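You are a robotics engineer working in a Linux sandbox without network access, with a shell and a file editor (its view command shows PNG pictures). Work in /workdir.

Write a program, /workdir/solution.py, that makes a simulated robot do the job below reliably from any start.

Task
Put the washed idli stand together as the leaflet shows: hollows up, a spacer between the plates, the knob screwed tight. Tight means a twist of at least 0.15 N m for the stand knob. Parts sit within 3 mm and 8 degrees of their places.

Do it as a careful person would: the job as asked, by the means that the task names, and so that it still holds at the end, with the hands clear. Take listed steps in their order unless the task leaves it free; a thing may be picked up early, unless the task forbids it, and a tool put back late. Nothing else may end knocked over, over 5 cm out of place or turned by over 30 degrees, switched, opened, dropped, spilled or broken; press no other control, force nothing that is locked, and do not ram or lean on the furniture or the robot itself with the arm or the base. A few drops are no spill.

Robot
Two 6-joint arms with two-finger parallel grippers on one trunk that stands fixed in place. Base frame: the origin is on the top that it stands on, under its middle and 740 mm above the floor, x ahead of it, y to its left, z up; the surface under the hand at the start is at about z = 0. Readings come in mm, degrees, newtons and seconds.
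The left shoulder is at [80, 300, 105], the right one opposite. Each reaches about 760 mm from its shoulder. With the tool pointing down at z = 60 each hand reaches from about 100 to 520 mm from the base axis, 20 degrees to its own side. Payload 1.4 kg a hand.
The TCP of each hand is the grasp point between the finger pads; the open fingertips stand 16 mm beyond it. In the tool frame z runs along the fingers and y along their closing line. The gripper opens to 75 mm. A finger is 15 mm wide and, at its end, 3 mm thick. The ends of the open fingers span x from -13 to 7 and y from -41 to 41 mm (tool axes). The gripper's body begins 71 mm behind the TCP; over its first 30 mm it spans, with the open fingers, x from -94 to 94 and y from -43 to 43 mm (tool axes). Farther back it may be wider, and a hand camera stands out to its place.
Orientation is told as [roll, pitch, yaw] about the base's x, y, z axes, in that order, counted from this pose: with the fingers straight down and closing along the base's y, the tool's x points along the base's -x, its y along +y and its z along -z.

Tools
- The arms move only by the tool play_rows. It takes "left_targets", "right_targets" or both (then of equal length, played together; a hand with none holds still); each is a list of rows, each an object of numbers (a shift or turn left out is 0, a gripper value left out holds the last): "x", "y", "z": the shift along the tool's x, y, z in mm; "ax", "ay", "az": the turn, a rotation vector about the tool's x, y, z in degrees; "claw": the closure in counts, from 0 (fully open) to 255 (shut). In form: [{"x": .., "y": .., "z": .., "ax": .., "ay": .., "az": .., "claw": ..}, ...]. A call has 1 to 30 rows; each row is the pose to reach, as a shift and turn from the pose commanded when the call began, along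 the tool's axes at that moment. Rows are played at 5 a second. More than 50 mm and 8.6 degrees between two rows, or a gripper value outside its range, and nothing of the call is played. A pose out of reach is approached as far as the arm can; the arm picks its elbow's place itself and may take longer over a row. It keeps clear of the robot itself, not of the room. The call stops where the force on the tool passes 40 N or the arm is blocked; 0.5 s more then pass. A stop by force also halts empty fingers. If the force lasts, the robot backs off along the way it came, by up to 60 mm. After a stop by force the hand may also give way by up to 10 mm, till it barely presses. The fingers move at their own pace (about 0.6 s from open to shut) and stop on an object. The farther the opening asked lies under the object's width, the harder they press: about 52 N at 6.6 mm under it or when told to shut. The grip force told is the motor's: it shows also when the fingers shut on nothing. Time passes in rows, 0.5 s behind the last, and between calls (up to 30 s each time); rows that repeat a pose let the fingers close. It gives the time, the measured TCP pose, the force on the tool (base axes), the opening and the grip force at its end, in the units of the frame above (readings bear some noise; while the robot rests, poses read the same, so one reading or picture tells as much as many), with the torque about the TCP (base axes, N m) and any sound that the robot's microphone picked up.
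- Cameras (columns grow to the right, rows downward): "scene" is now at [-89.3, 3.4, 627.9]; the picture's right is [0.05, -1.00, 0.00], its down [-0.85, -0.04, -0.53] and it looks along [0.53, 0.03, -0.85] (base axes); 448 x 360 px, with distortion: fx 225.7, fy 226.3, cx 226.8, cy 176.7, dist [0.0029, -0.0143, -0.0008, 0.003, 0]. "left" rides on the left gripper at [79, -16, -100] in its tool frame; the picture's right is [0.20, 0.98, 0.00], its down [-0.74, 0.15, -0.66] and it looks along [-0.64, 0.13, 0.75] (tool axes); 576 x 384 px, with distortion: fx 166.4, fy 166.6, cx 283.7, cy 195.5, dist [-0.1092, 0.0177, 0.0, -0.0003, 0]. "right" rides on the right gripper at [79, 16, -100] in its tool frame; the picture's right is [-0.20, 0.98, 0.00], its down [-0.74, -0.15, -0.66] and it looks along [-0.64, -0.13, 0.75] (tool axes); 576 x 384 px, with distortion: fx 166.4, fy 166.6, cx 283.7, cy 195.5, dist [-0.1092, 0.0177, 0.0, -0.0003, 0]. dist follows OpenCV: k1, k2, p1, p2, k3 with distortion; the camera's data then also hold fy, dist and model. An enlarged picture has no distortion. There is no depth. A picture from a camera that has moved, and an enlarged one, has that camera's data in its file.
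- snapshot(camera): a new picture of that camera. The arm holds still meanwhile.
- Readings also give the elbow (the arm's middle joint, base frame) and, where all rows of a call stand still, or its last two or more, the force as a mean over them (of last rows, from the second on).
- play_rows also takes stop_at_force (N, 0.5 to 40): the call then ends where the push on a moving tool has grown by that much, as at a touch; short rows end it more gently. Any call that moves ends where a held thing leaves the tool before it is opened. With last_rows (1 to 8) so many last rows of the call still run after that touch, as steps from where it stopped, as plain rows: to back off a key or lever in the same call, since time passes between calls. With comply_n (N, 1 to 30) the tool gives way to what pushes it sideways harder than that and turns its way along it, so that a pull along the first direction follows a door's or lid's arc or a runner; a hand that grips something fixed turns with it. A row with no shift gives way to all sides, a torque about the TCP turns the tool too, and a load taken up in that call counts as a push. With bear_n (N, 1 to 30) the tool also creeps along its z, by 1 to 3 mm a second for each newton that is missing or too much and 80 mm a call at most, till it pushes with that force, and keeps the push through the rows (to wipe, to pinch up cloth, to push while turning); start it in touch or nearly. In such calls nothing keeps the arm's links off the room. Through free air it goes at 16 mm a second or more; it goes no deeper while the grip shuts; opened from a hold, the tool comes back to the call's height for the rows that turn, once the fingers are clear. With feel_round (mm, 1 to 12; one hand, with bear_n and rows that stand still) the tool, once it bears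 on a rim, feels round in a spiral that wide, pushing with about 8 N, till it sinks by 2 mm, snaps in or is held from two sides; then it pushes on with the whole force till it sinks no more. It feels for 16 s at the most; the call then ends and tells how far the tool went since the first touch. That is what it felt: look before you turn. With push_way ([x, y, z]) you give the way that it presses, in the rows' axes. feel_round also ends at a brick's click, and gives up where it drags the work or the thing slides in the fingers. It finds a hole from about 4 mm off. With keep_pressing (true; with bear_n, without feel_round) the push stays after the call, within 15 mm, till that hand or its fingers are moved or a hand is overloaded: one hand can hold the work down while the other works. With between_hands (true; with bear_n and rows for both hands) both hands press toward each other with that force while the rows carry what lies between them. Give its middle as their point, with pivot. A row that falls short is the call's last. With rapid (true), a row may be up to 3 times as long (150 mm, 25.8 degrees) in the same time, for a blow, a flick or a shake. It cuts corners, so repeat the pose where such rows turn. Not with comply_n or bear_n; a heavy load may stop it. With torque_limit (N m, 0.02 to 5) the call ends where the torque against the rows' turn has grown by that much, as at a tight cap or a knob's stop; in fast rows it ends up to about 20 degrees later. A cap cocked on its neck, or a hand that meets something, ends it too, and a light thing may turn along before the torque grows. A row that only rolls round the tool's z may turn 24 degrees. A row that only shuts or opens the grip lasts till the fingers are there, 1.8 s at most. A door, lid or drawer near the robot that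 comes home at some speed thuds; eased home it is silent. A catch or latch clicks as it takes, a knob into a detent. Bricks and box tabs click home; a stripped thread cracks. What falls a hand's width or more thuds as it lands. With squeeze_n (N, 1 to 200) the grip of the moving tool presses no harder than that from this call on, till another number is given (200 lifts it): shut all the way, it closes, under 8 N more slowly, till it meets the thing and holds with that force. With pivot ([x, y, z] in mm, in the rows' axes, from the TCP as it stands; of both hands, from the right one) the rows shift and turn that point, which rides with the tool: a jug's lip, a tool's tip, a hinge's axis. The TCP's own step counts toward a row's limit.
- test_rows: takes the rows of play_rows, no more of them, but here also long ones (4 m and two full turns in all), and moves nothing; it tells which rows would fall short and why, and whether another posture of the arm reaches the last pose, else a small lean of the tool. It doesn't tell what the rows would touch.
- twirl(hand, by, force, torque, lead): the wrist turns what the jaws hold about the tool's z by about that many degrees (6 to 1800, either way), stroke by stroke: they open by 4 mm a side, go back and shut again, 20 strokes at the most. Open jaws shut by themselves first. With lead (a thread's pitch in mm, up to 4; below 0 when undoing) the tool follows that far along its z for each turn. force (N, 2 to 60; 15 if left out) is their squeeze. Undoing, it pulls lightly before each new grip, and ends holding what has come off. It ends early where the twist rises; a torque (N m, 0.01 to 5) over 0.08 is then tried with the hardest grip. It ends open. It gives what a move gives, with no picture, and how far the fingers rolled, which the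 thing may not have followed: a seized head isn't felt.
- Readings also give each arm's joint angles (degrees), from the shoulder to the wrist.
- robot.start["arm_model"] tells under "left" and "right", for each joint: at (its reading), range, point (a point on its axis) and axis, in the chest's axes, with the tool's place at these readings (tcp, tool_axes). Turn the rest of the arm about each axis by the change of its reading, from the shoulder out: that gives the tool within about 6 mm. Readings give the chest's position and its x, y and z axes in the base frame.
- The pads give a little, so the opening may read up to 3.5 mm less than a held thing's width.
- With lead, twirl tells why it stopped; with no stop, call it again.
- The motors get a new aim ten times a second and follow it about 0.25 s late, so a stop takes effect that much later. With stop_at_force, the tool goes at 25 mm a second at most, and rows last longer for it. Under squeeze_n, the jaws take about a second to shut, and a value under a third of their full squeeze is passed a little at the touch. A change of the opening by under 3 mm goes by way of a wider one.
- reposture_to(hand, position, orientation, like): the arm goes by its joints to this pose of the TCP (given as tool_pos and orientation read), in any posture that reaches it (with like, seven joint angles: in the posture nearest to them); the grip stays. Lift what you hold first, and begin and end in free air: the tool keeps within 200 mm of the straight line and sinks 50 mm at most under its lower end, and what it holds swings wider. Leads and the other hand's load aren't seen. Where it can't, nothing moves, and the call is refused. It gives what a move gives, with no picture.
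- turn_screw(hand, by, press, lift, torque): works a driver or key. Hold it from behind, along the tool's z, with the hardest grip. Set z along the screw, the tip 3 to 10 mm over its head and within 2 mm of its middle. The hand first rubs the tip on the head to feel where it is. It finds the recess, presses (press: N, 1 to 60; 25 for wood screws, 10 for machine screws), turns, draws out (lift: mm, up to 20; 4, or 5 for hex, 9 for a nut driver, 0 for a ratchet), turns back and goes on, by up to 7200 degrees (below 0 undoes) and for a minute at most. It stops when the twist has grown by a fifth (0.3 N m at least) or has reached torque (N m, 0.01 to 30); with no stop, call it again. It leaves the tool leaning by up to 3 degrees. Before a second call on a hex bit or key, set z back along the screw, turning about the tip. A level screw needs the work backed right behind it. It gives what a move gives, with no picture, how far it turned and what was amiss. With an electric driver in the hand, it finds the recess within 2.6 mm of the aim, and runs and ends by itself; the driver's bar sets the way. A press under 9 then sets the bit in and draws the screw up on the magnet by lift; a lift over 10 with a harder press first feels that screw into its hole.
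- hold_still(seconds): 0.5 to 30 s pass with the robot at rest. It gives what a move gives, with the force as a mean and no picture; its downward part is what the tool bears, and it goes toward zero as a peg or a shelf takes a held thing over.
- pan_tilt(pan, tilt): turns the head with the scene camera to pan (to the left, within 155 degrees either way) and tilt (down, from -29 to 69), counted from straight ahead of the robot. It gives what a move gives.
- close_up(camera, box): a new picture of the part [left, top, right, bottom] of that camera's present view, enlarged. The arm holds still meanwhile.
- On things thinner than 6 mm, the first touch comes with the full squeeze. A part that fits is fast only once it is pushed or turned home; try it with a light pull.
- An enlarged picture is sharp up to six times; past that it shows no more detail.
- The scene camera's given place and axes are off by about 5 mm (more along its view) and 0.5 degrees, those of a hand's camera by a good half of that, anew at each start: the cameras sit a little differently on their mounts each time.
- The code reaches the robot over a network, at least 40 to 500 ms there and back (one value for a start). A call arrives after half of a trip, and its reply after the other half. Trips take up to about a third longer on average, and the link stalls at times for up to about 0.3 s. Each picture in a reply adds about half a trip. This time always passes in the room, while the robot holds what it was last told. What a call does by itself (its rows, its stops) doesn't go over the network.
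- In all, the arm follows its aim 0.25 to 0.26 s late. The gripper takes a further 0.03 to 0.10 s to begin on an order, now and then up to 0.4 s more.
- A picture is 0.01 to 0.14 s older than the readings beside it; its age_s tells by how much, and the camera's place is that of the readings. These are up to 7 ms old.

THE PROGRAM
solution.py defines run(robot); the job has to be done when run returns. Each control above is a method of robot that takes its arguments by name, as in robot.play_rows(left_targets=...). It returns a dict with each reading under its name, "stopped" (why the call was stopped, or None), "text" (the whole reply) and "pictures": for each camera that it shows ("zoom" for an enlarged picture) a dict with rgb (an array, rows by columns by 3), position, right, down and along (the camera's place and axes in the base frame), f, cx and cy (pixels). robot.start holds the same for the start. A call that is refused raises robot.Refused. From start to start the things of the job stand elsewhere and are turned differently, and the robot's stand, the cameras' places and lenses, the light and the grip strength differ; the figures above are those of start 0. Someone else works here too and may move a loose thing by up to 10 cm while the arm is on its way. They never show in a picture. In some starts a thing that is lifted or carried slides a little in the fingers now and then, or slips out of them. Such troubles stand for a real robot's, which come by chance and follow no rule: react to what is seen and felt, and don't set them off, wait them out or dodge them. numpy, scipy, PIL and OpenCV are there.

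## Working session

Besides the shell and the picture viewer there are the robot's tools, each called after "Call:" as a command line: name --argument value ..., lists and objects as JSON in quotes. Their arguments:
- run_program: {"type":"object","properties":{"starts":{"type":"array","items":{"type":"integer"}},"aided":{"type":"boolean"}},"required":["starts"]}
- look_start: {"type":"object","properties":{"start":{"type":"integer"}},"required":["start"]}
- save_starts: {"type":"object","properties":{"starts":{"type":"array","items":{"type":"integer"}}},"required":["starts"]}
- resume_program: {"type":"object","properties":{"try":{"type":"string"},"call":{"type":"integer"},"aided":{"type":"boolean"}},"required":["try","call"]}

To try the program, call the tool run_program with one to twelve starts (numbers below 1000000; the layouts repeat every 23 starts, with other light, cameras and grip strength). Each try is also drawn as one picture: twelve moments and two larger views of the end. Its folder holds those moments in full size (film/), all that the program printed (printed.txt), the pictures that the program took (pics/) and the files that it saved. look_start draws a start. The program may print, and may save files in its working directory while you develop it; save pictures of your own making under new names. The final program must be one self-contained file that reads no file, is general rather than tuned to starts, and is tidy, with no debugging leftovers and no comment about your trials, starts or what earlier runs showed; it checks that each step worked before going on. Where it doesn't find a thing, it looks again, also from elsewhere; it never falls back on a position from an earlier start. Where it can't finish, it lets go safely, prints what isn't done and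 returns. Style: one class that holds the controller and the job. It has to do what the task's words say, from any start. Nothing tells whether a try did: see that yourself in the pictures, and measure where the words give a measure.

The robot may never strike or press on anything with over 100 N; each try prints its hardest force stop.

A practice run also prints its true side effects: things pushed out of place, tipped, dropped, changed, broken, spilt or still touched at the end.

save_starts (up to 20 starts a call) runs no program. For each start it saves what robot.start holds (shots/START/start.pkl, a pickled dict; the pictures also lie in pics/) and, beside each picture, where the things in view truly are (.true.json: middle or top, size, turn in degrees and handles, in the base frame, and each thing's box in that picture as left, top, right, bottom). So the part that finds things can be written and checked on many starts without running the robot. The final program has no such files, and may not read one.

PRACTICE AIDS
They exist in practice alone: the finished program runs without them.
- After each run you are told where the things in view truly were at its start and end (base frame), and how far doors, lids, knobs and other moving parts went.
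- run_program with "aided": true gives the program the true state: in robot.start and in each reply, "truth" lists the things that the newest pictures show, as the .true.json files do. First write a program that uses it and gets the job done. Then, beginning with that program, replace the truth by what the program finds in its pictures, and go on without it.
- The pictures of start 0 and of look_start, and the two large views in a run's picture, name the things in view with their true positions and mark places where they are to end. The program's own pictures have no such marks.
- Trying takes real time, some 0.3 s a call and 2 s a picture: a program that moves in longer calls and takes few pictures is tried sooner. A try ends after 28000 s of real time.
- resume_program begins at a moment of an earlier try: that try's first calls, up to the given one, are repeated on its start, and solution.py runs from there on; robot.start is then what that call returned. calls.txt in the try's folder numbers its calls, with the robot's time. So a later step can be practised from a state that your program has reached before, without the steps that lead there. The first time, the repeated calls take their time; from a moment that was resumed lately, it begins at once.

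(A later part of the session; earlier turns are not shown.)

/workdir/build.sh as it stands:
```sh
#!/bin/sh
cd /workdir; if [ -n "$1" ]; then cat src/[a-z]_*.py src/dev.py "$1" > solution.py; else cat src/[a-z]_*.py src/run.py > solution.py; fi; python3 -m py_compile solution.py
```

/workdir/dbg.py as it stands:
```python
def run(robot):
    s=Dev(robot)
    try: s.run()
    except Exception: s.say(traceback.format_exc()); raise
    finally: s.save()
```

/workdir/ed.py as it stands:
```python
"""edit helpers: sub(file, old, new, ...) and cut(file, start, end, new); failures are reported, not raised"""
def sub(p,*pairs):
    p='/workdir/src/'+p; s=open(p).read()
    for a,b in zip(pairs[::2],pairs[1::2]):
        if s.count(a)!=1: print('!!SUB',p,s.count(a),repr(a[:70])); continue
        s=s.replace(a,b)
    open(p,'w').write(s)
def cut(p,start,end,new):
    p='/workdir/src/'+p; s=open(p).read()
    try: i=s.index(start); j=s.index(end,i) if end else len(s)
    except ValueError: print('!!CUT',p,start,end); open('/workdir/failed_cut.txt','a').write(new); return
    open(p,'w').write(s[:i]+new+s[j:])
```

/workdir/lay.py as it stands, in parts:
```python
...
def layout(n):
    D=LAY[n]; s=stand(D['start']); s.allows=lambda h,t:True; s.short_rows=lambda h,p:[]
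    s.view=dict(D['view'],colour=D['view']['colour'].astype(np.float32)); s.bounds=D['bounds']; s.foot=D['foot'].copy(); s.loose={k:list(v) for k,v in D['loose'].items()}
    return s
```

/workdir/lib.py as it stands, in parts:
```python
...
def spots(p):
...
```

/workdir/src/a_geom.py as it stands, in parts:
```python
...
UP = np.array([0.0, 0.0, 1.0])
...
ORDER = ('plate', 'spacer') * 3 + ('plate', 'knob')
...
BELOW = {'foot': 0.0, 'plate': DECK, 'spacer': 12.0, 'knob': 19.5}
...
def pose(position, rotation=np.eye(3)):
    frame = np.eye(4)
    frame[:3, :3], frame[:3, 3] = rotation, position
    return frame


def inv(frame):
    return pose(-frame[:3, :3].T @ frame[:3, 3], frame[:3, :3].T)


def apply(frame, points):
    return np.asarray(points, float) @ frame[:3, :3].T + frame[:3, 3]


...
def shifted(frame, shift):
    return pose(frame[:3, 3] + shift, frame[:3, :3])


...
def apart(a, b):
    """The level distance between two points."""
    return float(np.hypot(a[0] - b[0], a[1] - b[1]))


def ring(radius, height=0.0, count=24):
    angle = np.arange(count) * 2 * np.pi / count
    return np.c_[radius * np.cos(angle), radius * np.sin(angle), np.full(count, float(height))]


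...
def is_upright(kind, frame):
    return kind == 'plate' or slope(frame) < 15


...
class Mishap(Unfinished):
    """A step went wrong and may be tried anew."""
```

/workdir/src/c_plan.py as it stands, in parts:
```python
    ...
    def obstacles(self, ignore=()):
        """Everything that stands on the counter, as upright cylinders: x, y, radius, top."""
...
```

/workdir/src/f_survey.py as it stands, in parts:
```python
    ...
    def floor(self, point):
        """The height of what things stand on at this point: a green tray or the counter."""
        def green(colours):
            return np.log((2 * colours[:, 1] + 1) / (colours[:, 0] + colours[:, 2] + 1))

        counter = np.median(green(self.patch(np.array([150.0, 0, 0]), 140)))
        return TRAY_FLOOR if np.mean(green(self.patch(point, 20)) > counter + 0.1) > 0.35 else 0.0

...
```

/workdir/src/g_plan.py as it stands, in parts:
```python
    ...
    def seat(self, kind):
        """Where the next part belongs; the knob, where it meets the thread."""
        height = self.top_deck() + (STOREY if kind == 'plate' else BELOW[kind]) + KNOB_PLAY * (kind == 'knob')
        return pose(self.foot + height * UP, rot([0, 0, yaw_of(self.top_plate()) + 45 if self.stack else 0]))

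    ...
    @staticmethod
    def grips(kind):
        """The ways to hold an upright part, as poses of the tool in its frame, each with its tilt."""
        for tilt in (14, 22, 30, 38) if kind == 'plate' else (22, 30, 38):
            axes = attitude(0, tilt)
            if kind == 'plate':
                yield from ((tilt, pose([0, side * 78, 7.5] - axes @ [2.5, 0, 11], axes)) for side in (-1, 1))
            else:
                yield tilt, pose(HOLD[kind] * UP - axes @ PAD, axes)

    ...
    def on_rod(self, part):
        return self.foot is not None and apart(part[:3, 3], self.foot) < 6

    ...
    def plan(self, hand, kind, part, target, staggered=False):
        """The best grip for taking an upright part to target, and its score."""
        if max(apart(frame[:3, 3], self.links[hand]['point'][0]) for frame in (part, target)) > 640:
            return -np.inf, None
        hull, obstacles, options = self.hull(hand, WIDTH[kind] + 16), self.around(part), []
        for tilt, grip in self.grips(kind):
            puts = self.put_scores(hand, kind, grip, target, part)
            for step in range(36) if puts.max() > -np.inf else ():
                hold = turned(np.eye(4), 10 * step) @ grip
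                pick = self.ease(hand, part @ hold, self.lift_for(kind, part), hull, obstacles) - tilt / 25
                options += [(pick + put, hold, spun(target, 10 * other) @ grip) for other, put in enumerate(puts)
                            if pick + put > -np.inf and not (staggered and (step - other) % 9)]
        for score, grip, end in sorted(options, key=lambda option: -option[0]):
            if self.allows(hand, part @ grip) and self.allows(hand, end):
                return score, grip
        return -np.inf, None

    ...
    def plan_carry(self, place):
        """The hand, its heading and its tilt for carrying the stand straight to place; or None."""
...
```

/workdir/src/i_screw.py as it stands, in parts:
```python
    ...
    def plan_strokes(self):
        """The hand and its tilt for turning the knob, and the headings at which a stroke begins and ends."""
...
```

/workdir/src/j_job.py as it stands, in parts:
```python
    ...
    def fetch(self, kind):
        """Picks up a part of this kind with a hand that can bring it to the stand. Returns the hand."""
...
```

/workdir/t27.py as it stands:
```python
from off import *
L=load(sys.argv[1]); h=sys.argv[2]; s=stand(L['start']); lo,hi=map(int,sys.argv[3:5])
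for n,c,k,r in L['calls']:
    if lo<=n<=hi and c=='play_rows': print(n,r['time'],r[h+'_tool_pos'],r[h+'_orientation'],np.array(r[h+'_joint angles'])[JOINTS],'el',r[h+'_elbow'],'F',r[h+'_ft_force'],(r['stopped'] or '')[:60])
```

```bash
cd /workdir && cat > t32.py <<'E'
"""planning-level test with a thing moved at a random stage"""
from lay import *
R={'plate':80,'spacer':9,'knob':17}
def trial(seed):
    rng=np.random.default_rng(seed); n=seed%23; s=layout(n); ev=[]
    s.park=lambda h:None; s.locate_stand=lambda c:True; s.take_stock=lambda:None
    def pick(h,kind,part,g): s.loose[kind]=[p for p in s.loose[kind] if p is not part]; ev.append(kind[0]+h[0].upper())
    def shift(kind,part,h,g,spots): s.loose[kind]=[p for p in s.loose[kind] if p is not part]+[pose(spots[0]+BELOW[kind]*UP)]; ev.append('RELAY(%s %s)'%(kind,spots[0][:2]))
    def carry(place):
        if s.plan_carry(place) is None: raise Mishap('no carry')
        ev.append('CARRY%s'%(place-s.foot)[:2]); s.foot=place
    s.pick,s.shift,s.carry_stand=pick,shift,carry
    s.loose['spacer']=[pose([170,-30,12]) if not is_upright('spacer',p) and n==8 else pose([350,0,12]) if not is_upright('spacer',p) else p for p in s.loose['spacer']]
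    k=int(rng.integers(8))
    near=lambda kind:min(s.loose[kind],key=lambda p:apart(p[:3,3],s.foot))
    for kind in ORDER[:k]:
        part=near(kind); s.loose[kind]=[p for p in s.loose[kind] if p is not part]; s.stack.append(s.seat(kind))
    kind=ORDER[k]; what='stand' if rng.random()<.3 else kind; part=near(kind)
    for _ in range(200):
        a=rng.uniform(0,7); d=rng.uniform(40,100)*np.array([np.cos(a),np.sin(a),0])
        p,r,ob=(s.foot+d,80 if s.stack else 60,s.obstacles([s.foot])) if what=='stand' else (part[:3,3]+d,R[kind],s.obstacles([part]))
        if (np.linalg.norm(ob[:,:2]-p[:2],axis=1)-ob[:,2]).min()<r+5 or any(apply(inv(b),p*[1,1,0])[0]>-r-8 and abs(apply(inv(b),p)[1])<w/2+r for b,w in s.bounds): continue
        if what=='stand' and any(s.floor(p+m) for m in ring(42,count=12)): continue
        break
    else: return
    if what=='stand': s.foot=p
    else: s.loose[kind]=[q for q in s.loose[kind] if q is not part]+[shifted(part,d)]
    head='%d L%d k%d %s %s foot %s:'%(seed,n,k,what,p[:2].round(),s.foot[:2].round())
    try:
        for kk in ORDER[k:]:
            s.fetch(kk); s.stack.append(s.seat(kk))
            if what!='stand' and apart(p,s.foot)>200 and not any(q[:3,3].tolist()==p.tolist() for q in s.loose[kind]): break
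        if what=='stand' and s.plan_strokes(): pass
        if s.home is not None:
            s.stack=[s.seat('plate')]*8; s.slack=0; carry(s.home)
        print(head,*ev,flush=True)
    except Unfinished as e: print(head,*ev,'FAIL',e,{a:[q[:2,3].round() for q in v] for a,v in s.loose.items()},flush=True)
if __name__=='__main__':
    for seed in eval(sys.argv[1]): trial(seed)
E
(OMP_NUM_THREADS=1 timeout 560 python3 t32.py 'range(0,400,2)' > /tmp/a.txt 2>&1 &  OMP_NUM_THREADS=1 timeout 560 python3 t32.py 'range(1,400,2)' > /tmp/b.txt 2>&1; wait); cat /tmp/a.txt /tmp/b.txt | wc -l; cat /tmp/a.txt /tmp/b.txt | grep "RELAY\|CARRY\|FAIL\|Error\|line" | cut -c1-330
```

```text
159
84 L15 k5 spacer [431. 523.] foot [261. -92.]: FAIL no spacer is found within reach {'spacer': [array([431., 523.])], 'knob': [array([ 474., -252.])], 'plate': [array([432., 291.])]}
168 L7 k3 stand [ 441. -174.] foot [ 441. -174.]: sR pR RELAY(spacer [150.   0.]) sR RELAY(plate [210.   0.]) pR kR
9 L9 k3 stand [384.   7.] foot [384.   7.]: sL pL CARRY[ -9.19 143.44] sL pL kL CARRY[   9.19 -143.44]
79 L10 k0 stand [426.  81.] foot [426.  81.]: RELAY(spacer [150.   0.]) pL sL pL sR pL sL pR kL
115 L0 k5 spacer [ 260. -522.] foot [442.  57.]: FAIL no spacer is found within reach {'spacer': [array([ 260., -522.])], 'knob': [array([ 382., -145.])], 'plate': [array([435., 431.])]}
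```

```bash
cd /workdir && cat > p1.py <<'E'
from ed import *
sub('g_plan.py',
'''    def grips(kind):
        """The ways to hold an upright part, as poses of the tool in its frame, each with its tilt."""
        for tilt in (14, 22, 30, 38) if kind == 'plate' else (22, 30, 38):
''','''    def grips(kind, for_stand):
        """The ways to hold an upright part, as poses of the tool in its frame, each with its tilt."""
        for tilt in (14, 22, 30, 38) if kind == 'plate' else (22, 30, 38) if for_stand else (8, 22, 30, 38, 45):
''',
"for tilt, grip in self.grips(kind):","for tilt, grip in self.grips(kind, self.on_rod(target)):")
E
python3 p1.py; ./build.sh dbg.py; OMP_NUM_THREADS=1 python3 t32.py '[84,115]'
```

```text
84 L15 k5 spacer [431. 523.] foot [261. -92.]: FAIL no spacer is found within reach {'spacer': [array([431., 523.])], 'knob': [array([ 474., -252.])], 'plate': [array([432., 291.])]}
115 L0 k5 spacer [ 260. -522.] foot [442.  57.]: FAIL no spacer is found within reach {'spacer': [array([ 260., -522.])], 'knob': [array([ 382., -145.])], 'plate': [array([435., 431.])]}
```

Call:
run_program --starts '[55,57,64,66,68,69,70,71,72,73,74,77]'

```text
start 55: the program ran to its end; ended at 389 s after 480 calls; force stops 0; side effects: none; picture: runs/024_start55/film.png
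truly, at the start (base frame, mm): idli stand foot middle [425.0, 83.0, 65.0], turned 148.0 degrees; idli plate middle [278.0, 455.0, 16.0], turned -88.0 degrees; spacer sleeve middle [471.0, 250.0, 12.0], turned 51.0 degrees; idli plate middle [241.0, -164.0, 16.0], turned -68.0 degrees; spacer sleeve middle [367.0, -90.0, 16.0], turned 6.0 degrees; idli plate middle [435.0, 570.0, 16.0], turned -48.0 degrees; spacer sleeve middle [184.0, 216.0, 12.0], turned -30.0 degrees; idli plate middle [405.0, -268.0, 16.0], turned -28.0 degrees; stand knob middle [424.0, -122.0, 24.0], turned -88.0 degrees; light green tray middle [323.0, -216.0, 6.0], turned -88.0 degrees; green tray middle [357.0, 513.0, 6.0], turned -88.0 degrees; leaflet middle [635.0, 76.0, 133.0], turned -87.0 degrees
truly, at the end (base frame, mm): idli stand foot middle [425.0, 83.0, 65.0], turned 148.0 degrees; idli plate middle [278.0, 455.0, 16.0], turned -88.0 degrees; spacer sleeve middle [471.0, 250.0, 12.0], turned 51.0 degrees; idli plate middle [241.0, -164.0, 16.0], turned -68.0 degrees; spacer sleeve middle [367.0, -90.0, 16.0], turned 6.0 degrees; idli plate middle [435.0, 570.0, 16.0], turned -48.0 degrees; spacer sleeve middle [184.0, 216.0, 12.0], turned -30.0 degrees; idli plate middle [405.0, -268.0, 16.0], turned -28.0 degrees; stand knob middle [424.0, -122.0, 24.0], turned -88.0 degrees
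Trying again: the left arm finds no clear way.
Trying again: the left arm finds no clear way.
Trying again: the left arm finds no clear way.
Trying again: the left arm finds no clear way.
Trying again: the left arm finds no clear way.
Trying again: the left arm finds no clear way.
Trying again: the left arm finds no clear way.
Not done, as the left arm finds no clear way. Still to do: put on a plate, put on a spacer, put on a plate, put on a spacer, put on a plate, put on a spacer, put on a plate, put on a knob, tighten the knob.

start 57: the program ran to its end; ended at 748 s after 735 calls; force stops 0; side effects: none; picture: runs/024_start57/film.png
truly, at the start (base frame, mm): idli stand foot middle [260.0, -126.0, 65.0], turned -127.0 degrees; idli plate middle [283.0, 130.0, 16.0], turned -91.0 degrees; spacer sleeve middle [214.0, 255.0, 16.0], turned -167.0 degrees; idli plate middle [239.0, -353.0, 16.0], turned -74.0 degrees; spacer sleeve middle [284.0, -658.0, 12.0], turned 31.0 degrees; idli plate middle [446.0, 237.0, 16.0], turned -51.0 degrees; spacer sleeve middle [262.0, 237.0, 16.0], turned -38.0 degrees; idli plate middle [391.0, -474.0, 16.0], turned -34.0 degrees; stand knob middle [425.0, -331.0, 24.0], turned -94.0 degrees; green tray middle [365.0, 183.0, 6.0], turned -91.0 degrees; light green tray middle [315.0, -413.0, 6.0], turned -94.0 degrees; leaflet middle [635.0, -200.0, 133.0], turned -86.0 degrees
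truly, at the end (base frame, mm): idli plate middle [261.0, -127.0, 58.0], turned -79.0 degrees; idli plate middle [260.0, -127.0, 31.0], turned -34.0 degrees; idli plate middle [260.0, -127.0, 112.0], turned -80.0 degrees; spacer sleeve middle [260.0, -126.0, 45.0], turned -74.0 degrees; idli plate middle [260.0, -127.0, 85.0], turned 55.0 degrees; stand knob middle [261.0, -126.0, 133.0], turned -94.0 degrees
Trying again: the spacer is no longer where it was.
The idli stand is put together and its knob is tight.

start 64: the program ran to its end; ended at 774 s after 694 calls; force stops 0; side effects: none; picture: runs/024_start64/film.png
truly, at the start (base frame, mm): idli stand foot middle [307.0, 131.0, 65.0], turned 88.0 degrees; idli plate middle [282.0, 321.0, 16.0], turned -92.0 degrees; spacer sleeve middle [383.0, 575.0, 12.0], turned -151.0 degrees; idli plate middle [243.0, -181.0, 16.0], turned -63.0 degrees; spacer sleeve middle [228.0, -488.0, 12.0], turned 3.0 degrees; idli plate middle [447.0, 424.0, 16.0], turned -52.0 degrees; spacer sleeve middle [459.0, 83.0, 12.0], turned -167.0 degrees; idli plate middle [415.0, -271.0, 16.0], turned -23.0 degrees; stand knob middle [421.0, -124.0, 24.0], turned -83.0 degrees; green tray middle [364.0, 372.0, 6.0], turned -92.0 degrees; light green tray middle [329.0, -226.0, 6.0], turned -83.0 degrees; leaflet middle [650.0, 39.0, 133.0], turned -90.0 degrees
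truly, at the end (base frame, mm): idli stand foot middle [311.0, 132.0, 65.0], turned 86.0 degrees; idli plate middle [311.0, 132.0, 31.0], turned -143.0 degrees; spacer sleeve middle [311.0, 132.0, 72.0], turned 145.0 degrees; idli plate middle [311.0, 132.0, 58.0], turned -8.0 degrees; idli plate middle [311.0, 131.0, 85.0], turned -54.0 degrees; spacer sleeve middle [311.0, 132.0, 45.0], turned -167.0 degrees; idli plate middle [311.0, 132.0, 112.0], turned -9.0 degrees; stand knob middle [311.0, 132.0, 133.0], turned -95.0 degrees
Trying again: the plate is no longer where it was.
The idli stand is put together and its knob is tight.

start 66: the program ran to its end; ended at 870 s after 726 calls; force stops 0; side effects: none; picture: runs/024_start66/film.png
truly, at the start (base frame, mm): idli stand foot middle [276.0, 134.0, 65.0], turned 179.0 degrees; idli plate middle [290.0, 315.0, 16.0], turned -90.0 degrees; spacer sleeve middle [197.0, 551.0, 12.0], turned 106.0 degrees; idli plate middle [268.0, -216.0, 16.0], turned -74.0 degrees; idli plate middle [450.0, 425.0, 16.0], turned -50.0 degrees; spacer sleeve middle [377.0, 179.0, 12.0], turned -28.0 degrees; idli plate middle [420.0, -337.0, 16.0], turned -34.0 degrees; stand knob middle [454.0, -195.0, 24.0], turned -94.0 degrees; light green tray middle [344.0, -277.0, 6.0], turned -94.0 degrees; green tray middle [370.0, 370.0, 6.0], turned -90.0 degrees; leaflet middle [645.0, 50.0, 133.0], turned -90.0 degrees
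truly, at the end (base frame, mm): idli stand foot middle [275.0, 137.0, 65.0], turned 170.0 degrees; idli plate middle [275.0, 137.0, 31.0], turned -139.0 degrees; idli plate middle [275.0, 138.0, 85.0], turned -50.0 degrees; idli plate middle [276.0, 138.0, 58.0], turned -95.0 degrees; spacer sleeve middle [275.0, 138.0, 72.0], turned -82.0 degrees; idli plate middle [275.0, 138.0, 112.0], turned -5.0 degrees; stand knob middle [275.0, 137.0, 133.0], turned -71.0 degrees
The idli stand is put together and its knob is tight.

start 68: the program ran to its end; ended at 773 s after 748 calls; force stops 0; side effects: none; picture: runs/024_start68/film.png
truly, at the start (base frame, mm): idli stand foot middle [216.0, -81.0, 65.0], turned 83.0 degrees; idli plate middle [240.0, 156.0, 16.0], turned -90.0 degrees; spacer sleeve middle [355.0, 262.0, 16.0], turned 140.0 degrees; idli plate middle [241.0, -399.0, 16.0], turned -68.0 degrees; spacer sleeve middle [327.0, -629.0, 12.0], turned -85.0 degrees; idli plate middle [466.0, 256.0, 17.0], turned -88.0 degrees; spacer sleeve middle [377.0, 80.0, 16.0], turned -106.0 degrees; idli plate middle [404.0, -505.0, 16.0], turned -28.0 degrees; stand knob middle [424.0, -359.0, 24.0], turned -88.0 degrees; green tray middle [320.0, 212.0, 6.0], turned -90.0 degrees; light green tray middle [322.0, -452.0, 6.0], turned -88.0 degrees; leaflet middle [636.0, -260.0, 133.0], turned -89.0 degrees
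truly, at the end (base frame, mm): idli plate middle [217.0, -82.0, 31.0], turned -119.0 degrees; spacer sleeve middle [217.0, -82.0, 72.0], turned 79.0 degrees; idli plate middle [217.0, -82.0, 58.0], turned 16.0 degrees; idli plate middle [217.0, -81.0, 85.0], turned -120.0 degrees; spacer sleeve middle [216.0, -82.0, 45.0], turned -110.0 degrees; idli plate middle [216.0, -82.0, 112.0], turned 15.0 degrees; stand knob middle [217.0, -82.0, 133.0], turned -52.0 degrees
Trying again: the knob is no longer where it was.
The idli stand is put together and its knob is tight.

start 69: the program ran to its end; ended at 966 s after 708 calls; force stops 0; side effects: none; picture: runs/024_start69/film.png
truly, at the start (base frame, mm): idli stand foot middle [442.0, 57.0, 65.0], turned 14.0 degrees; idli plate middle [267.0, 335.0, 16.0], turned -95.0 degrees; spacer sleeve middle [200.0, 470.0, 16.0], turned 94.0 degrees; idli plate middle [227.0, -221.0, 16.0], turned -62.0 degrees; spacer sleeve middle [330.0, -467.0, 12.0], turned -88.0 degrees; idli plate middle [435.0, 431.0, 16.0], turned -55.0 degrees; spacer sleeve middle [291.0, 447.0, 16.0], turned 28.0 degrees; idli plate middle [401.0, -306.0, 16.0], turned -22.0 degrees; stand knob middle [382.0, -145.0, 24.0], turned 138.0 degrees; light green tray middle [314.0, -264.0, 6.0], turned -82.0 degrees; green tray middle [351.0, 383.0, 6.0], turned -95.0 degrees; leaflet middle [646.0, 55.0, 133.0], turned -89.0 degrees
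truly, at the end (base frame, mm): idli stand foot middle [442.0, 59.0, 65.0], turned 9.0 degrees; idli plate middle [443.0, 60.0, 31.0], turned -135.0 degrees; idli plate middle [443.0, 60.0, 58.0], turned 0.0 degrees; idli plate middle [443.0, 60.0, 112.0], turned -91.0 degrees; spacer sleeve middle [442.0, 60.0, 45.0], turned -43.0 degrees; idli plate middle [443.0, 60.0, 85.0], turned 45.0 degrees; stand knob middle [442.0, 59.0, 133.0], turned 128.0 degrees
Trying again: the plate is not between the fingers.
The idli stand is put together and its knob is tight.

start 70: the program ran to its end; ended at 810 s after 742 calls; force stops 0; side effects: none; picture: runs/024_start70/film.png
truly, at the start (base frame, mm): idli stand foot middle [304.0, -78.0, 65.0], turned -155.0 degrees; idli plate middle [290.0, 215.0, 16.0], turned -90.0 degrees; idli plate middle [260.0, -300.0, 16.0], turned -67.0 degrees; spacer sleeve middle [207.0, -486.0, 16.0], turned -87.0 degrees; idli plate middle [450.0, 325.0, 16.0], turned -50.0 degrees; spacer sleeve middle [251.0, 89.0, 12.0], turned -159.0 degrees; idli plate middle [426.0, -402.0, 16.0], turned -27.0 degrees; stand knob middle [442.0, -256.0, 24.0], turned -87.0 degrees; green tray middle [370.0, 270.0, 6.0], turned -90.0 degrees; light green tray middle [343.0, -351.0, 6.0], turned -87.0 degrees; leaflet middle [651.0, -71.0, 133.0], turned -89.0 degrees
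truly, at the end (base frame, mm): idli stand foot middle [304.0, -78.0, 65.0], turned -155.0 degrees; idli plate middle [290.0, 215.0, 16.0], turned -90.0 degrees; spacer sleeve middle [218.0, 392.0, 16.0], turned 44.0 degrees; idli plate middle [260.0, -300.0, 16.0], turned -67.0 degrees; spacer sleeve middle [207.0, -486.0, 16.0], turned -87.0 degrees; idli plate middle [450.0, 325.0, 16.0], turned -50.0 degrees; spacer sleeve middle [251.0, 89.0, 12.0], turned -159.0 degrees; idli plate middle [426.0, -402.0, 16.0], turned -27.0 degrees; stand knob middle [442.0, -256.0, 24.0], turned -87.0 degrees
Trying again: the right arm finds no clear way.
Trying again: the right arm finds no clear way.
Trying again: the right arm finds no clear way.
Trying again: the right arm finds no clear way.
Trying again: the right arm finds no clear way.
Trying again: the right arm finds no clear way.
Trying again: the right arm finds no clear way.
Not done, as the right arm finds no clear way. Still to do: put on a plate, put on a spacer, put on a plate, put on a spacer, put on a plate, put on a spacer, put on a plate, put on a knob, tighten the knob.

start 71: the program ran to its end; ended at 867 s after 835 calls; force stops 0; side effects: none; picture: runs/024_start71/film.png
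truly, at the start (base frame, mm): idli stand foot middle [160.0, 13.0, 65.0], turned -137.0 degrees; idli plate middle [221.0, 259.0, 16.0], turned -94.0 degrees; spacer sleeve middle [185.0, 522.0, 12.0], turned -171.0 degrees; idli plate middle [240.0, -265.0, 16.0], turned -70.0 degrees; idli plate middle [388.0, 358.0, 16.0], turned -54.0 degrees; spacer sleeve middle [282.0, 96.0, 12.0], turned -150.0 degrees; idli plate middle [400.0, -375.0, 16.0], turned -30.0 degrees; stand knob middle [424.0, -230.0, 24.0], turned -90.0 degrees; light green tray middle [320.0, -320.0, 6.0], turned -90.0 degrees; green tray middle [305.0, 308.0, 6.0], turned -94.0 degrees; leaflet middle [598.0, -38.0, 133.0], turned -89.0 degrees
truly, at the end (base frame, mm): idli plate middle [160.0, 7.0, 31.0], turned -128.0 degrees; idli plate middle [160.0, 7.0, 58.0], turned -83.0 degrees; idli plate middle [159.0, 7.0, 85.0], turned -128.0 degrees; idli plate middle [160.0, 7.0, 112.0], turned 7.0 degrees; stand knob middle [160.0, 8.0, 133.0], turned -68.0 degrees
Trying again: the spacer is no longer where it was.
The idli stand is put together and its knob is tight.

start 72: the program ran to its end; ended at 759 s after 737 calls; force stops 0; side effects: none; picture: runs/024_start72/film.png
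truly, at the start (base frame, mm): idli stand foot middle [170.0, -24.0, 65.0], turned 32.0 degrees; idli plate middle [290.0, 215.0, 16.0], turned -90.0 degrees; spacer sleeve middle [38.0, 154.0, 12.0], turned -138.0 degrees; idli plate middle [265.0, -249.0, 16.0], turned -72.0 degrees; spacer sleeve middle [262.0, -551.0, 12.0], turned -169.0 degrees; idli plate middle [450.0, 325.0, 16.0], turned -50.0 degrees; spacer sleeve middle [511.0, 74.0, 12.0], turned 85.0 degrees; idli plate middle [421.0, -364.0, 16.0], turned -32.0 degrees; stand knob middle [450.0, -220.0, 24.0], turned -92.0 degrees; green tray middle [370.0, 270.0, 6.0], turned -90.0 degrees; light green tray middle [343.0, -306.0, 6.0], turned -92.0 degrees; leaflet middle [645.0, -50.0, 133.0], turned -90.0 degrees
truly, at the end (base frame, mm): idli plate middle [171.0, -21.0, 58.0], turned -160.0 degrees; idli plate middle [172.0, -22.0, 31.0], turned -25.0 degrees; idli plate middle [171.0, -22.0, 112.0], turned -160.0 degrees; spacer sleeve middle [171.0, -21.0, 72.0], turned 39.0 degrees; idli plate middle [171.0, -21.0, 85.0], turned 65.0 degrees; stand knob middle [171.0, -22.0, 133.0], turned -76.0 degrees
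The idli stand is put together and its knob is tight.

start 73: the program ran to its end; ended at 958 s after 713 calls; force stops 0; side effects: none; picture: runs/024_start73/film.png
truly, at the start (base frame, mm): idli stand foot middle [362.0, 124.0, 65.0], turned 13.0 degrees; idli plate middle [230.0, 349.0, 16.0], turned -98.0 degrees; spacer sleeve middle [208.0, 163.0, 12.0], turned -128.0 degrees; idli plate middle [240.0, -201.0, 16.0], turned -72.0 degrees; spacer sleeve middle [229.0, -384.0, 16.0], turned -59.0 degrees; idli plate middle [404.0, 436.0, 16.0], turned -58.0 degrees; spacer sleeve middle [510.0, 168.0, 12.0], turned -56.0 degrees; idli plate middle [396.0, -317.0, 16.0], turned -32.0 degrees; stand knob middle [425.0, -173.0, 24.0], turned -92.0 degrees; light green tray middle [318.0, -259.0, 6.0], turned -92.0 degrees; green tray middle [317.0, 393.0, 6.0], turned -98.0 degrees; leaflet middle [645.0, 50.0, 133.0], turned -90.0 degrees
truly, at the end (base frame, mm): idli stand foot middle [363.0, 123.0, 65.0], turned 11.0 degrees; idli plate middle [363.0, 123.0, 31.0], turned -122.0 degrees; idli plate middle [363.0, 123.0, 85.0], turned -33.0 degrees; idli plate middle [363.0, 123.0, 58.0], turned -77.0 degrees; spacer sleeve middle [362.0, 123.0, 72.0], turned -51.0 degrees; idli plate middle [363.0, 123.0, 112.0], turned 12.0 degrees; stand knob middle [363.0, 123.0, 133.0], turned -109.0 degrees
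Trying again: the left hand was stopped: out of reach.
The idli stand is put together and its knob is tight.

start 74: the program ran to its end; ended at 740 s after 676 calls; force stops 0; side effects: none; picture: runs/024_start74/film.png
truly, at the start (base frame, mm): idli stand foot middle [300.0, -93.0, 65.0], turned -70.0 degrees; idli plate middle [275.0, 255.0, 16.0], turned -92.0 degrees; idli plate middle [253.0, -329.0, 16.0], turned -63.0 degrees; spacer sleeve middle [261.0, -513.0, 16.0], turned 130.0 degrees; idli plate middle [439.0, 360.0, 16.0], turned -52.0 degrees; spacer sleeve middle [360.0, 81.0, 12.0], turned 6.0 degrees; idli plate middle [425.0, -418.0, 16.0], turned -23.0 degrees; stand knob middle [432.0, -271.0, 24.0], turned -83.0 degrees; green tray middle [357.0, 308.0, 6.0], turned -92.0 degrees; light green tray middle [339.0, -374.0, 6.0], turned -83.0 degrees; leaflet middle [645.0, -50.0, 133.0], turned -90.0 degrees
truly, at the end (base frame, mm): idli plate middle [301.0, -92.0, 85.0], turned -125.0 degrees; idli plate middle [301.0, -93.0, 31.0], turned -34.0 degrees; idli plate middle [301.0, -92.0, 112.0], turned -170.0 degrees; spacer sleeve middle [301.0, -93.0, 99.0], turned -3.0 degrees; idli plate middle [302.0, -92.0, 58.0], turned 11.0 degrees; stand knob middle [301.0, -93.0, 133.0], turned -81.0 degrees
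The idli stand is put together and its knob is tight.

start 77: the program ran to its end; ended at 1446 s after 924 calls; force stops 0; side effects: none; picture: runs/024_start77/film.png
truly, at the start (base frame, mm): idli stand foot middle [376.0, -60.0, 65.0], turned 29.0 degrees; idli plate middle [251.0, 228.0, 16.0], turned 104.0 degrees; spacer sleeve middle [96.0, 53.0, 12.0], turned -54.0 degrees; idli plate middle [240.0, -315.0, 16.0], turned -70.0 degrees; spacer sleeve middle [128.0, -486.0, 8.0], turned 78.0 degrees; idli plate middle [490.0, 338.0, 15.0], turned -128.0 degrees; idli plate middle [400.0, -425.0, 16.0], turned -30.0 degrees; stand knob middle [424.0, -280.0, 24.0], turned -90.0 degrees; green tray middle [320.0, 270.0, 6.0], turned -90.0 degrees; light green tray middle [320.0, -370.0, 6.0], turned -90.0 degrees; leaflet middle [595.0, -50.0, 133.0], turned -90.0 degrees
truly, at the end (base frame, mm): idli stand foot middle [376.0, -61.0, 65.0], turned 22.0 degrees; idli plate middle [376.0, -61.0, 58.0], turned 68.0 degrees; idli plate middle [376.0, -61.0, 31.0], turned -67.0 degrees; idli plate middle [375.0, -61.0, 112.0], turned 158.0 degrees; idli plate middle [375.0, -61.0, 85.0], turned 23.0 degrees; stand knob middle [376.0, -61.0, 133.0], turned -92.0 degrees
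Trying again: the spacer is no longer where it was.
Trying again: the spacer cannot be set down upright.
The idli stand is put together and its knob is tight.
```

```bash
cd /workdir; head -24 runs/024_start55/notes.txt | cut -c1-250; head -24 runs/024_start70/notes.txt | cut -c1-250; python3 t27.py 024_start55 left 25 75 | cut -c1-150;  python3 t27.py 024_start70 right 60 110 | cut -c1-150; grep -H "!!\|FAR\|STOP\|SND\|= tighten" runs/024_start{57,6*,7[1-7]}/notes.txt | grep -v "torque" | cut -c10-200
```

```text
1 0s survey
25 8s     see foot scene  [425.9  89.1   0. ] -> [-0.1 -1.   0.2  0.  -0.  -0. ] q0.83
26 8s     see knob scene  [ 424.3 -115.9   23.5] -> [-0.3 -0.8 -0.1 -0.  -0.   0. ] q0.88
27 8s     see spacer scene  [184.5 221.7  12. ] -> [ 0.5  0.6  0.   0.   0.  -0. ] q0.95
28 8s     see spacer scene  [366.9 -84.4  16. ] -> [-0.2 -0.   0.   0.  -0.   0. ] q0.92
29 8s     see spacer scene  [470.  254.2  12. ] -> [1.2 0.2 0.  0.  0.  0. ] q0.92
29 8s   = [425.8  88.1   0.2] {'plate': '([280.1 461.   17.8]/0 [ 240.6 -158.2   17.6]/0 [ 404.4 -262.3   17.8]/0 [437.3 575.9  17.6]/0)', 'spacer': '([185.  222.3  12. ]/0 [366.8 -84.4  16. ]/0 [471.1 254.5  12. ]/0)', 'knob': '([ 423.9 -116.7   23.
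29 8s calibrate left
63 45s !! calibrate the left arm finds no clear way
63 45s let_go
67 52s survey
92 52s     see foot scene  [426.  89.   0.] -> [-0.3 -1.   0.1  0.  -0.  -0. ] q0.83
93 52s     see knob scene  [ 424.2 -115.7   23.5] -> [-0.3 -1.  -0.1 -0.  -0.   0. ] q0.88
94 52s     see spacer scene  [184.5 222.5  12. ] -> [ 0.5 -0.2  0.   0.   0.   0. ] q0.96
95 52s     see spacer scene  [366.1 -84.3  16. ] -> [ 0.7 -0.2  0.   0.  -0.   0. ] q0.93
96 52s     see spacer scene  [471.  255.5  12. ] -> [ 0.2 -1.   0.   0.   0.   0. ] q0.92
96 52s   = [425.7  88.1   0.1] {'plate': '([280.1 461.   17.8]/0 [ 240.6 -158.1   17.6]/0 [ 404.4 -262.3   17.9]/0 [437.3 575.9  17.6]/0)', 'spacer': '([185.  222.3  12. ]/0 [366.8 -84.5  16. ]/0 [471.2 254.5  12. ]/0)', 'knob': '([ 423.9 -116.7   23
96 52s calibrate left
123 93s !! calibrate the left arm finds no clear way
123 93s let_go
127 100s survey
152 100s     see foot scene  [426.  89.   0.] -> [-0.3 -1.   0.1  0.  -0.  -0. ] q0.83
153 100s     see knob scene  [ 424.2 -115.7   23.5] -> [-0.3 -1.  -0.1 -0.  -0.   0. ] q0.89
154 100s     see spacer scene  [184.5 222.5  12. ] -> [ 0.5 -0.2  0.   0.   0.  -0. ] q0.96
1 0s survey
25 8s     see foot scene  [308.4 -71.6   0. ] -> [ 1.   0.9  0.1 -0.  -0.   0. ] q0.94
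26 8s     see knob scene  [ 449.7 -248.    23.5] -> [-0.9  0.1 -0.1 -0.  -0.  -0. ] q0.95
27 8s     see spacer scene  [219.7 399.   16. ] -> [-0.2 -0.5  0.   0.  -0.   0. ] q0.97
28 8s     see spacer scene  [254.3  95.9  12. ] -> [ 0.  -0.1  0.   0.   0.   0. ] q0.93
29 8s     see spacer scene  [ 213.9 -478.    16. ] -> [ 0.  -0.1  0.  -0.  -0.   0. ] q0.97
29 8s   = [309.4 -70.6   0.1] {'plate': '([ 266.4 -293.3   17.6]/0 [292.6 222.3  17.5]/0 [451.7 333.3  17.8]/0 [ 432.  -393.4   18. ]/0)', 'spacer': '([219.5 398.5  16. ]/0 [254.3  95.8  12. ]/0 [ 214.  -478.1   16. ]/0)', 'knob': '([ 448.8 -247.9   
29 8s calibrate left
66 61s   = calibrate True
72 67s calibrate right
107 102s !! calibrate the right arm finds no clear way
107 102s let_go
111 111s survey
131 111s     see foot scene  [308.9 -71.5   0. ] -> [ 0.5  0.9  0.1 -0.  -0.   0. ] q0.94
132 111s     see knob scene  [ 449.5 -248.4   23.5] -> [-0.6  0.5 -0.1 -0.  -0.  -0. ] q0.94
133 111s     see spacer scene  [220.  398.4  16. ] -> [-0.6  0.2  0.   0.  -0.   0. ] q0.97
134 111s     see spacer scene  [254.9  96.5  12. ] -> [-0.6 -0.7  0.   0.   0.   0. ] q0.93
135 111s     see spacer scene  [ 214.  -477.9   16. ] -> [-0.1 -0.1  0.   0.  -0.   0. ] q0.97
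135 111s   = [309.4 -70.6   0.1] {'plate': '([ 266.4 -293.3   17.6]/0 [451.7 333.3  17.8]/0 [292.6 222.3  17.5]/0 [ 432.  -393.4   18. ]/0)', 'spacer': '([219.4 398.5  16. ]/0 [254.3  95.8  12. ]/0 [ 214.  -478.1   16. ]/0)', 'knob': '([ 448.9 -247.9
135 111s calibrate left
166 162s   = calibrate True
172 168s calibrate right
200 201s !! calibrate the right arm finds no clear way
200 201s let_go
30 22.3 [320.2, 299.4, 483.4] [-179.3, -75.4, 179.4] [  0.4 -45.  105.3  15.1  90.5   0. ] el [-106.9, 300.5, 293.8] F [0.6, 0.1, 0.3] 
33 26.4 [298.4, 469.5, 118.6] [0.6, -12.1, -39.2] [-33.7   3.4 101.4  71.1  78.7 -72.4] el [88.0, 321.9, 368.2] F [-2.4, -1.1, -1.0] 
37 29.1 [248.5, 474.4, 109.2] [-0.1, -34.6, 6.1] [-52.3 -20.1 127.3  47.3  65.7 -40.6] el [19.3, 245.2, 350.9] F [0.7, 2.1, 1.2] 
41 31.6 [289.9, 488.8, 113.5] [-0.4, -3.6, 36.4] [-39.3  11.9  93.5  71.   89.5  -2.9] el [121.6, 344.2, 361.9] F [0.5, 1.7, -0.9] 
45 35.0 [262.5, 461.1, 114.5] [0.6, -11.7, 110.6] [-40.3  -2.9 108.6  70.9 101.2  70. ] el [65.4, 306.2, 369.9] F [-1.1, 0.4, -0.6] 
49 37.2 [393.4, 570.1, 109.5] [-15.0, -20.4, 97.1] [-40.5  18.4  88.3  49.4  98.   52.2] el [137.0, 368.1, 355.1] F [-2.5, -2.7, -0.5] 
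53 40.1 [403.9, 574.2, 108.0] [-0.1, -34.2, 36.5] [-38.9  15.5  94.6  35.7  88.6  -2. ] el [133.1, 358.3, 360.0] F [0.7, 0.0, -1.3] 
57 42.1 [445.7, 573.6, 120.6] [12.1, -14.2, 25.6] [-31.1  46.   41.2  77.5 100.7  -5.4] el [240.1, 408.5, 286.3] F [-3.0, -2.1, -2.8] 
61 45.2 [433.4, 576.9, 112.9] [9.5, -19.5, -33.8] [-37.   33.   64.7  66.5  75.1 -67.1] el [187.5, 398.4, 328.9] F [4.8, 2.7, 1.0] 
64 47.2 [432.4, 577.9, 112.4] [9.3, -19.6, -33.6] [-37.2  33.   64.7  66.6  75.  -67.1] el [191.4, 399.6, 327.9] F [0.5, -0.1, -0.3] 
65 48.6 [432.9, 577.8, 154.1] [10.1, -19.8, -33.8] [-37.2  34.7  52.5  76.3  75.  -67. ] el [192.9, 404.4, 322.1] F [-1.7, -2.6, -1.8] 
67 52.5 [320.6, 303.5, 484.8] [-180.0, -75.7, 179.9] [ -2.4 -44.5 104.4  15.7  87.5   0.6] el [-101.9, 293.7, 291.1] F [0.9, -0.5, 0.1] 
61 57.1 [319.0, -300.7, 483.3] [-179.3, -75.4, 179.2] [ -0.3 -45.2 105.4  15.2  89.7  -0.1] el [-106.9, -298.0, 290.9] F [-0.3, -0.4, 0.4] 
65 61.3 [319.0, -300.7, 483.3] [-179.3, -75.4, 179.3] [ -0.3 -45.2 105.4  15.2  89.7  -0.1] el [-106.9, -298.0, 290.9] F [-0.8, 0.2, 0.7] 
68 66.7 [319.0, -300.7, 483.3] [-179.3, -75.4, 179.3] [ -0.3 -45.2 105.4  15.2  89.7  -0.1] el [-106.9, -298.0, 290.9] F [0.2, -0.2, -0.3] 
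73 69.3 [319.4, -300.6, 483.0] [-179.3, -75.5, 179.3] [ -0.3 -45.1 105.3  15.3  89.7  -0.1] el [-106.9, -298.0, 290.9] F [0.6, 0.2, -0.2] 
76 74.0 [257.8, -303.5, 119.1] [1.0, -12.1, -72.9] [ -3.6 -17.9 119.8  72.8 100.9  68.7] el [-2.9, -297.4, 355.1] F [2.5, 0.7, 1.3] 
80 77.9 [287.6, -310.8, 110.1] [-0.2, -2.3, 1.3] [ -2.   -2.1 109.7  70.1  90.1  -3.3] el [71.0, -299.4, 366.7] F [-0.2, -0.2, 0.1] 
84 81.9 [286.9, -289.5, 116.2] [-0.4, -12.1, 76.8] [  4.7 -10.8 115.1  71.5  78.6 -71.6] el [33.0, -302.5, 364.8] F [2.6, 0.4, 1.4] 
88 84.8 [418.7, -387.9, 116.1] [-14.3, -20.0, 46.4] [-12.3   5.8 101.8  49.6  81.1 -54.3] el [105.9, -308.4, 368.7] F [-1.7, 0.4, -0.1] 
92 88.2 [400.7, -402.4, 110.8] [-0.4, -35.0, -14.2] [-17.   -3.4 115.3  33.2  88.7  -2.4] el [64.1, -301.4, 368.3] F [2.5, -0.2, 0.4] 
96 91.0 [435.2, -435.8, 111.1] [11.9, -5.8, -23.9] [-24.7  33.9  63.8  76.7  78.   -0.9] el [209.4, -372.2, 321.8] F [-4.1, 2.5, -2.1] 
100 94.7 [399.5, -392.5, 109.5] [9.4, -19.1, -84.1] [-14.9   6.6 101.1  56.3 104.1  65.6] el [108.6, -311.7, 368.4] F [3.8, -0.2, 1.9] 
105 101.8 [294.2, 175.9, 105.3] [-0.7, -43.0, 66.0] [63.7 28.9 80.6 27.5 89.2 -1.7] el [125.0, -168.0, 336.8] F [0.4, -0.7, 0.6] 
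108 104.2 [292.9, 176.3, 104.2] [-0.7, -42.8, 66.2] [63.8 29.1 80.5 27.7 89.1 -1.8] el [126.7, -169.4, 333.3] F [-0.9, -0.8, 0.1] 
109 105.7 [293.1, 175.6, 144.0] [-0.7, -42.5, 66.2] [63.7 29.  71.4 37.1 89.  -1.8] el [125.9, -166.1, 336.5] F [0.8, 4.1, 0.5] 
start57/notes.txt:392 334s !! pick the spacer is no longer where it was
start57/notes.txt:731 743s   = tighten 0.45
start64/notes.txt:396 377s !! pick the plate is no longer where it was
start64/notes.txt:690 768s   = tighten 0.34
start66/notes.txt:722 864s   = tighten 0.29
start68/notes.txt:509 444s !! pick the knob is no longer where it was
start68/notes.txt:744 768s   = tighten 0.32
start69/notes.txt:305 372s !! pick the plate is not between the fingers
start69/notes.txt:704 959s   = tighten 0.41
start71/notes.txt:483 425s !! pick the spacer is no longer where it was
start71/notes.txt:831 862s   = tighten 0.50
start72/notes.txt:733 754s   = tighten 0.35
start73/notes.txt:389 456s   FAR play_rows
start73/notes.txt:389 456s !! pick the left hand was stopped: out of reach
start73/notes.txt:709 952s   = tighten 0.32
start74/notes.txt:672 734s   = tighten 0.35
start77/notes.txt:297 421s !! pick the spacer is no longer where it was
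start77/notes.txt:394 591s !! shift the spacer cannot be set down upright
start77/notes.txt:920 1438s   = tighten 0.35
```

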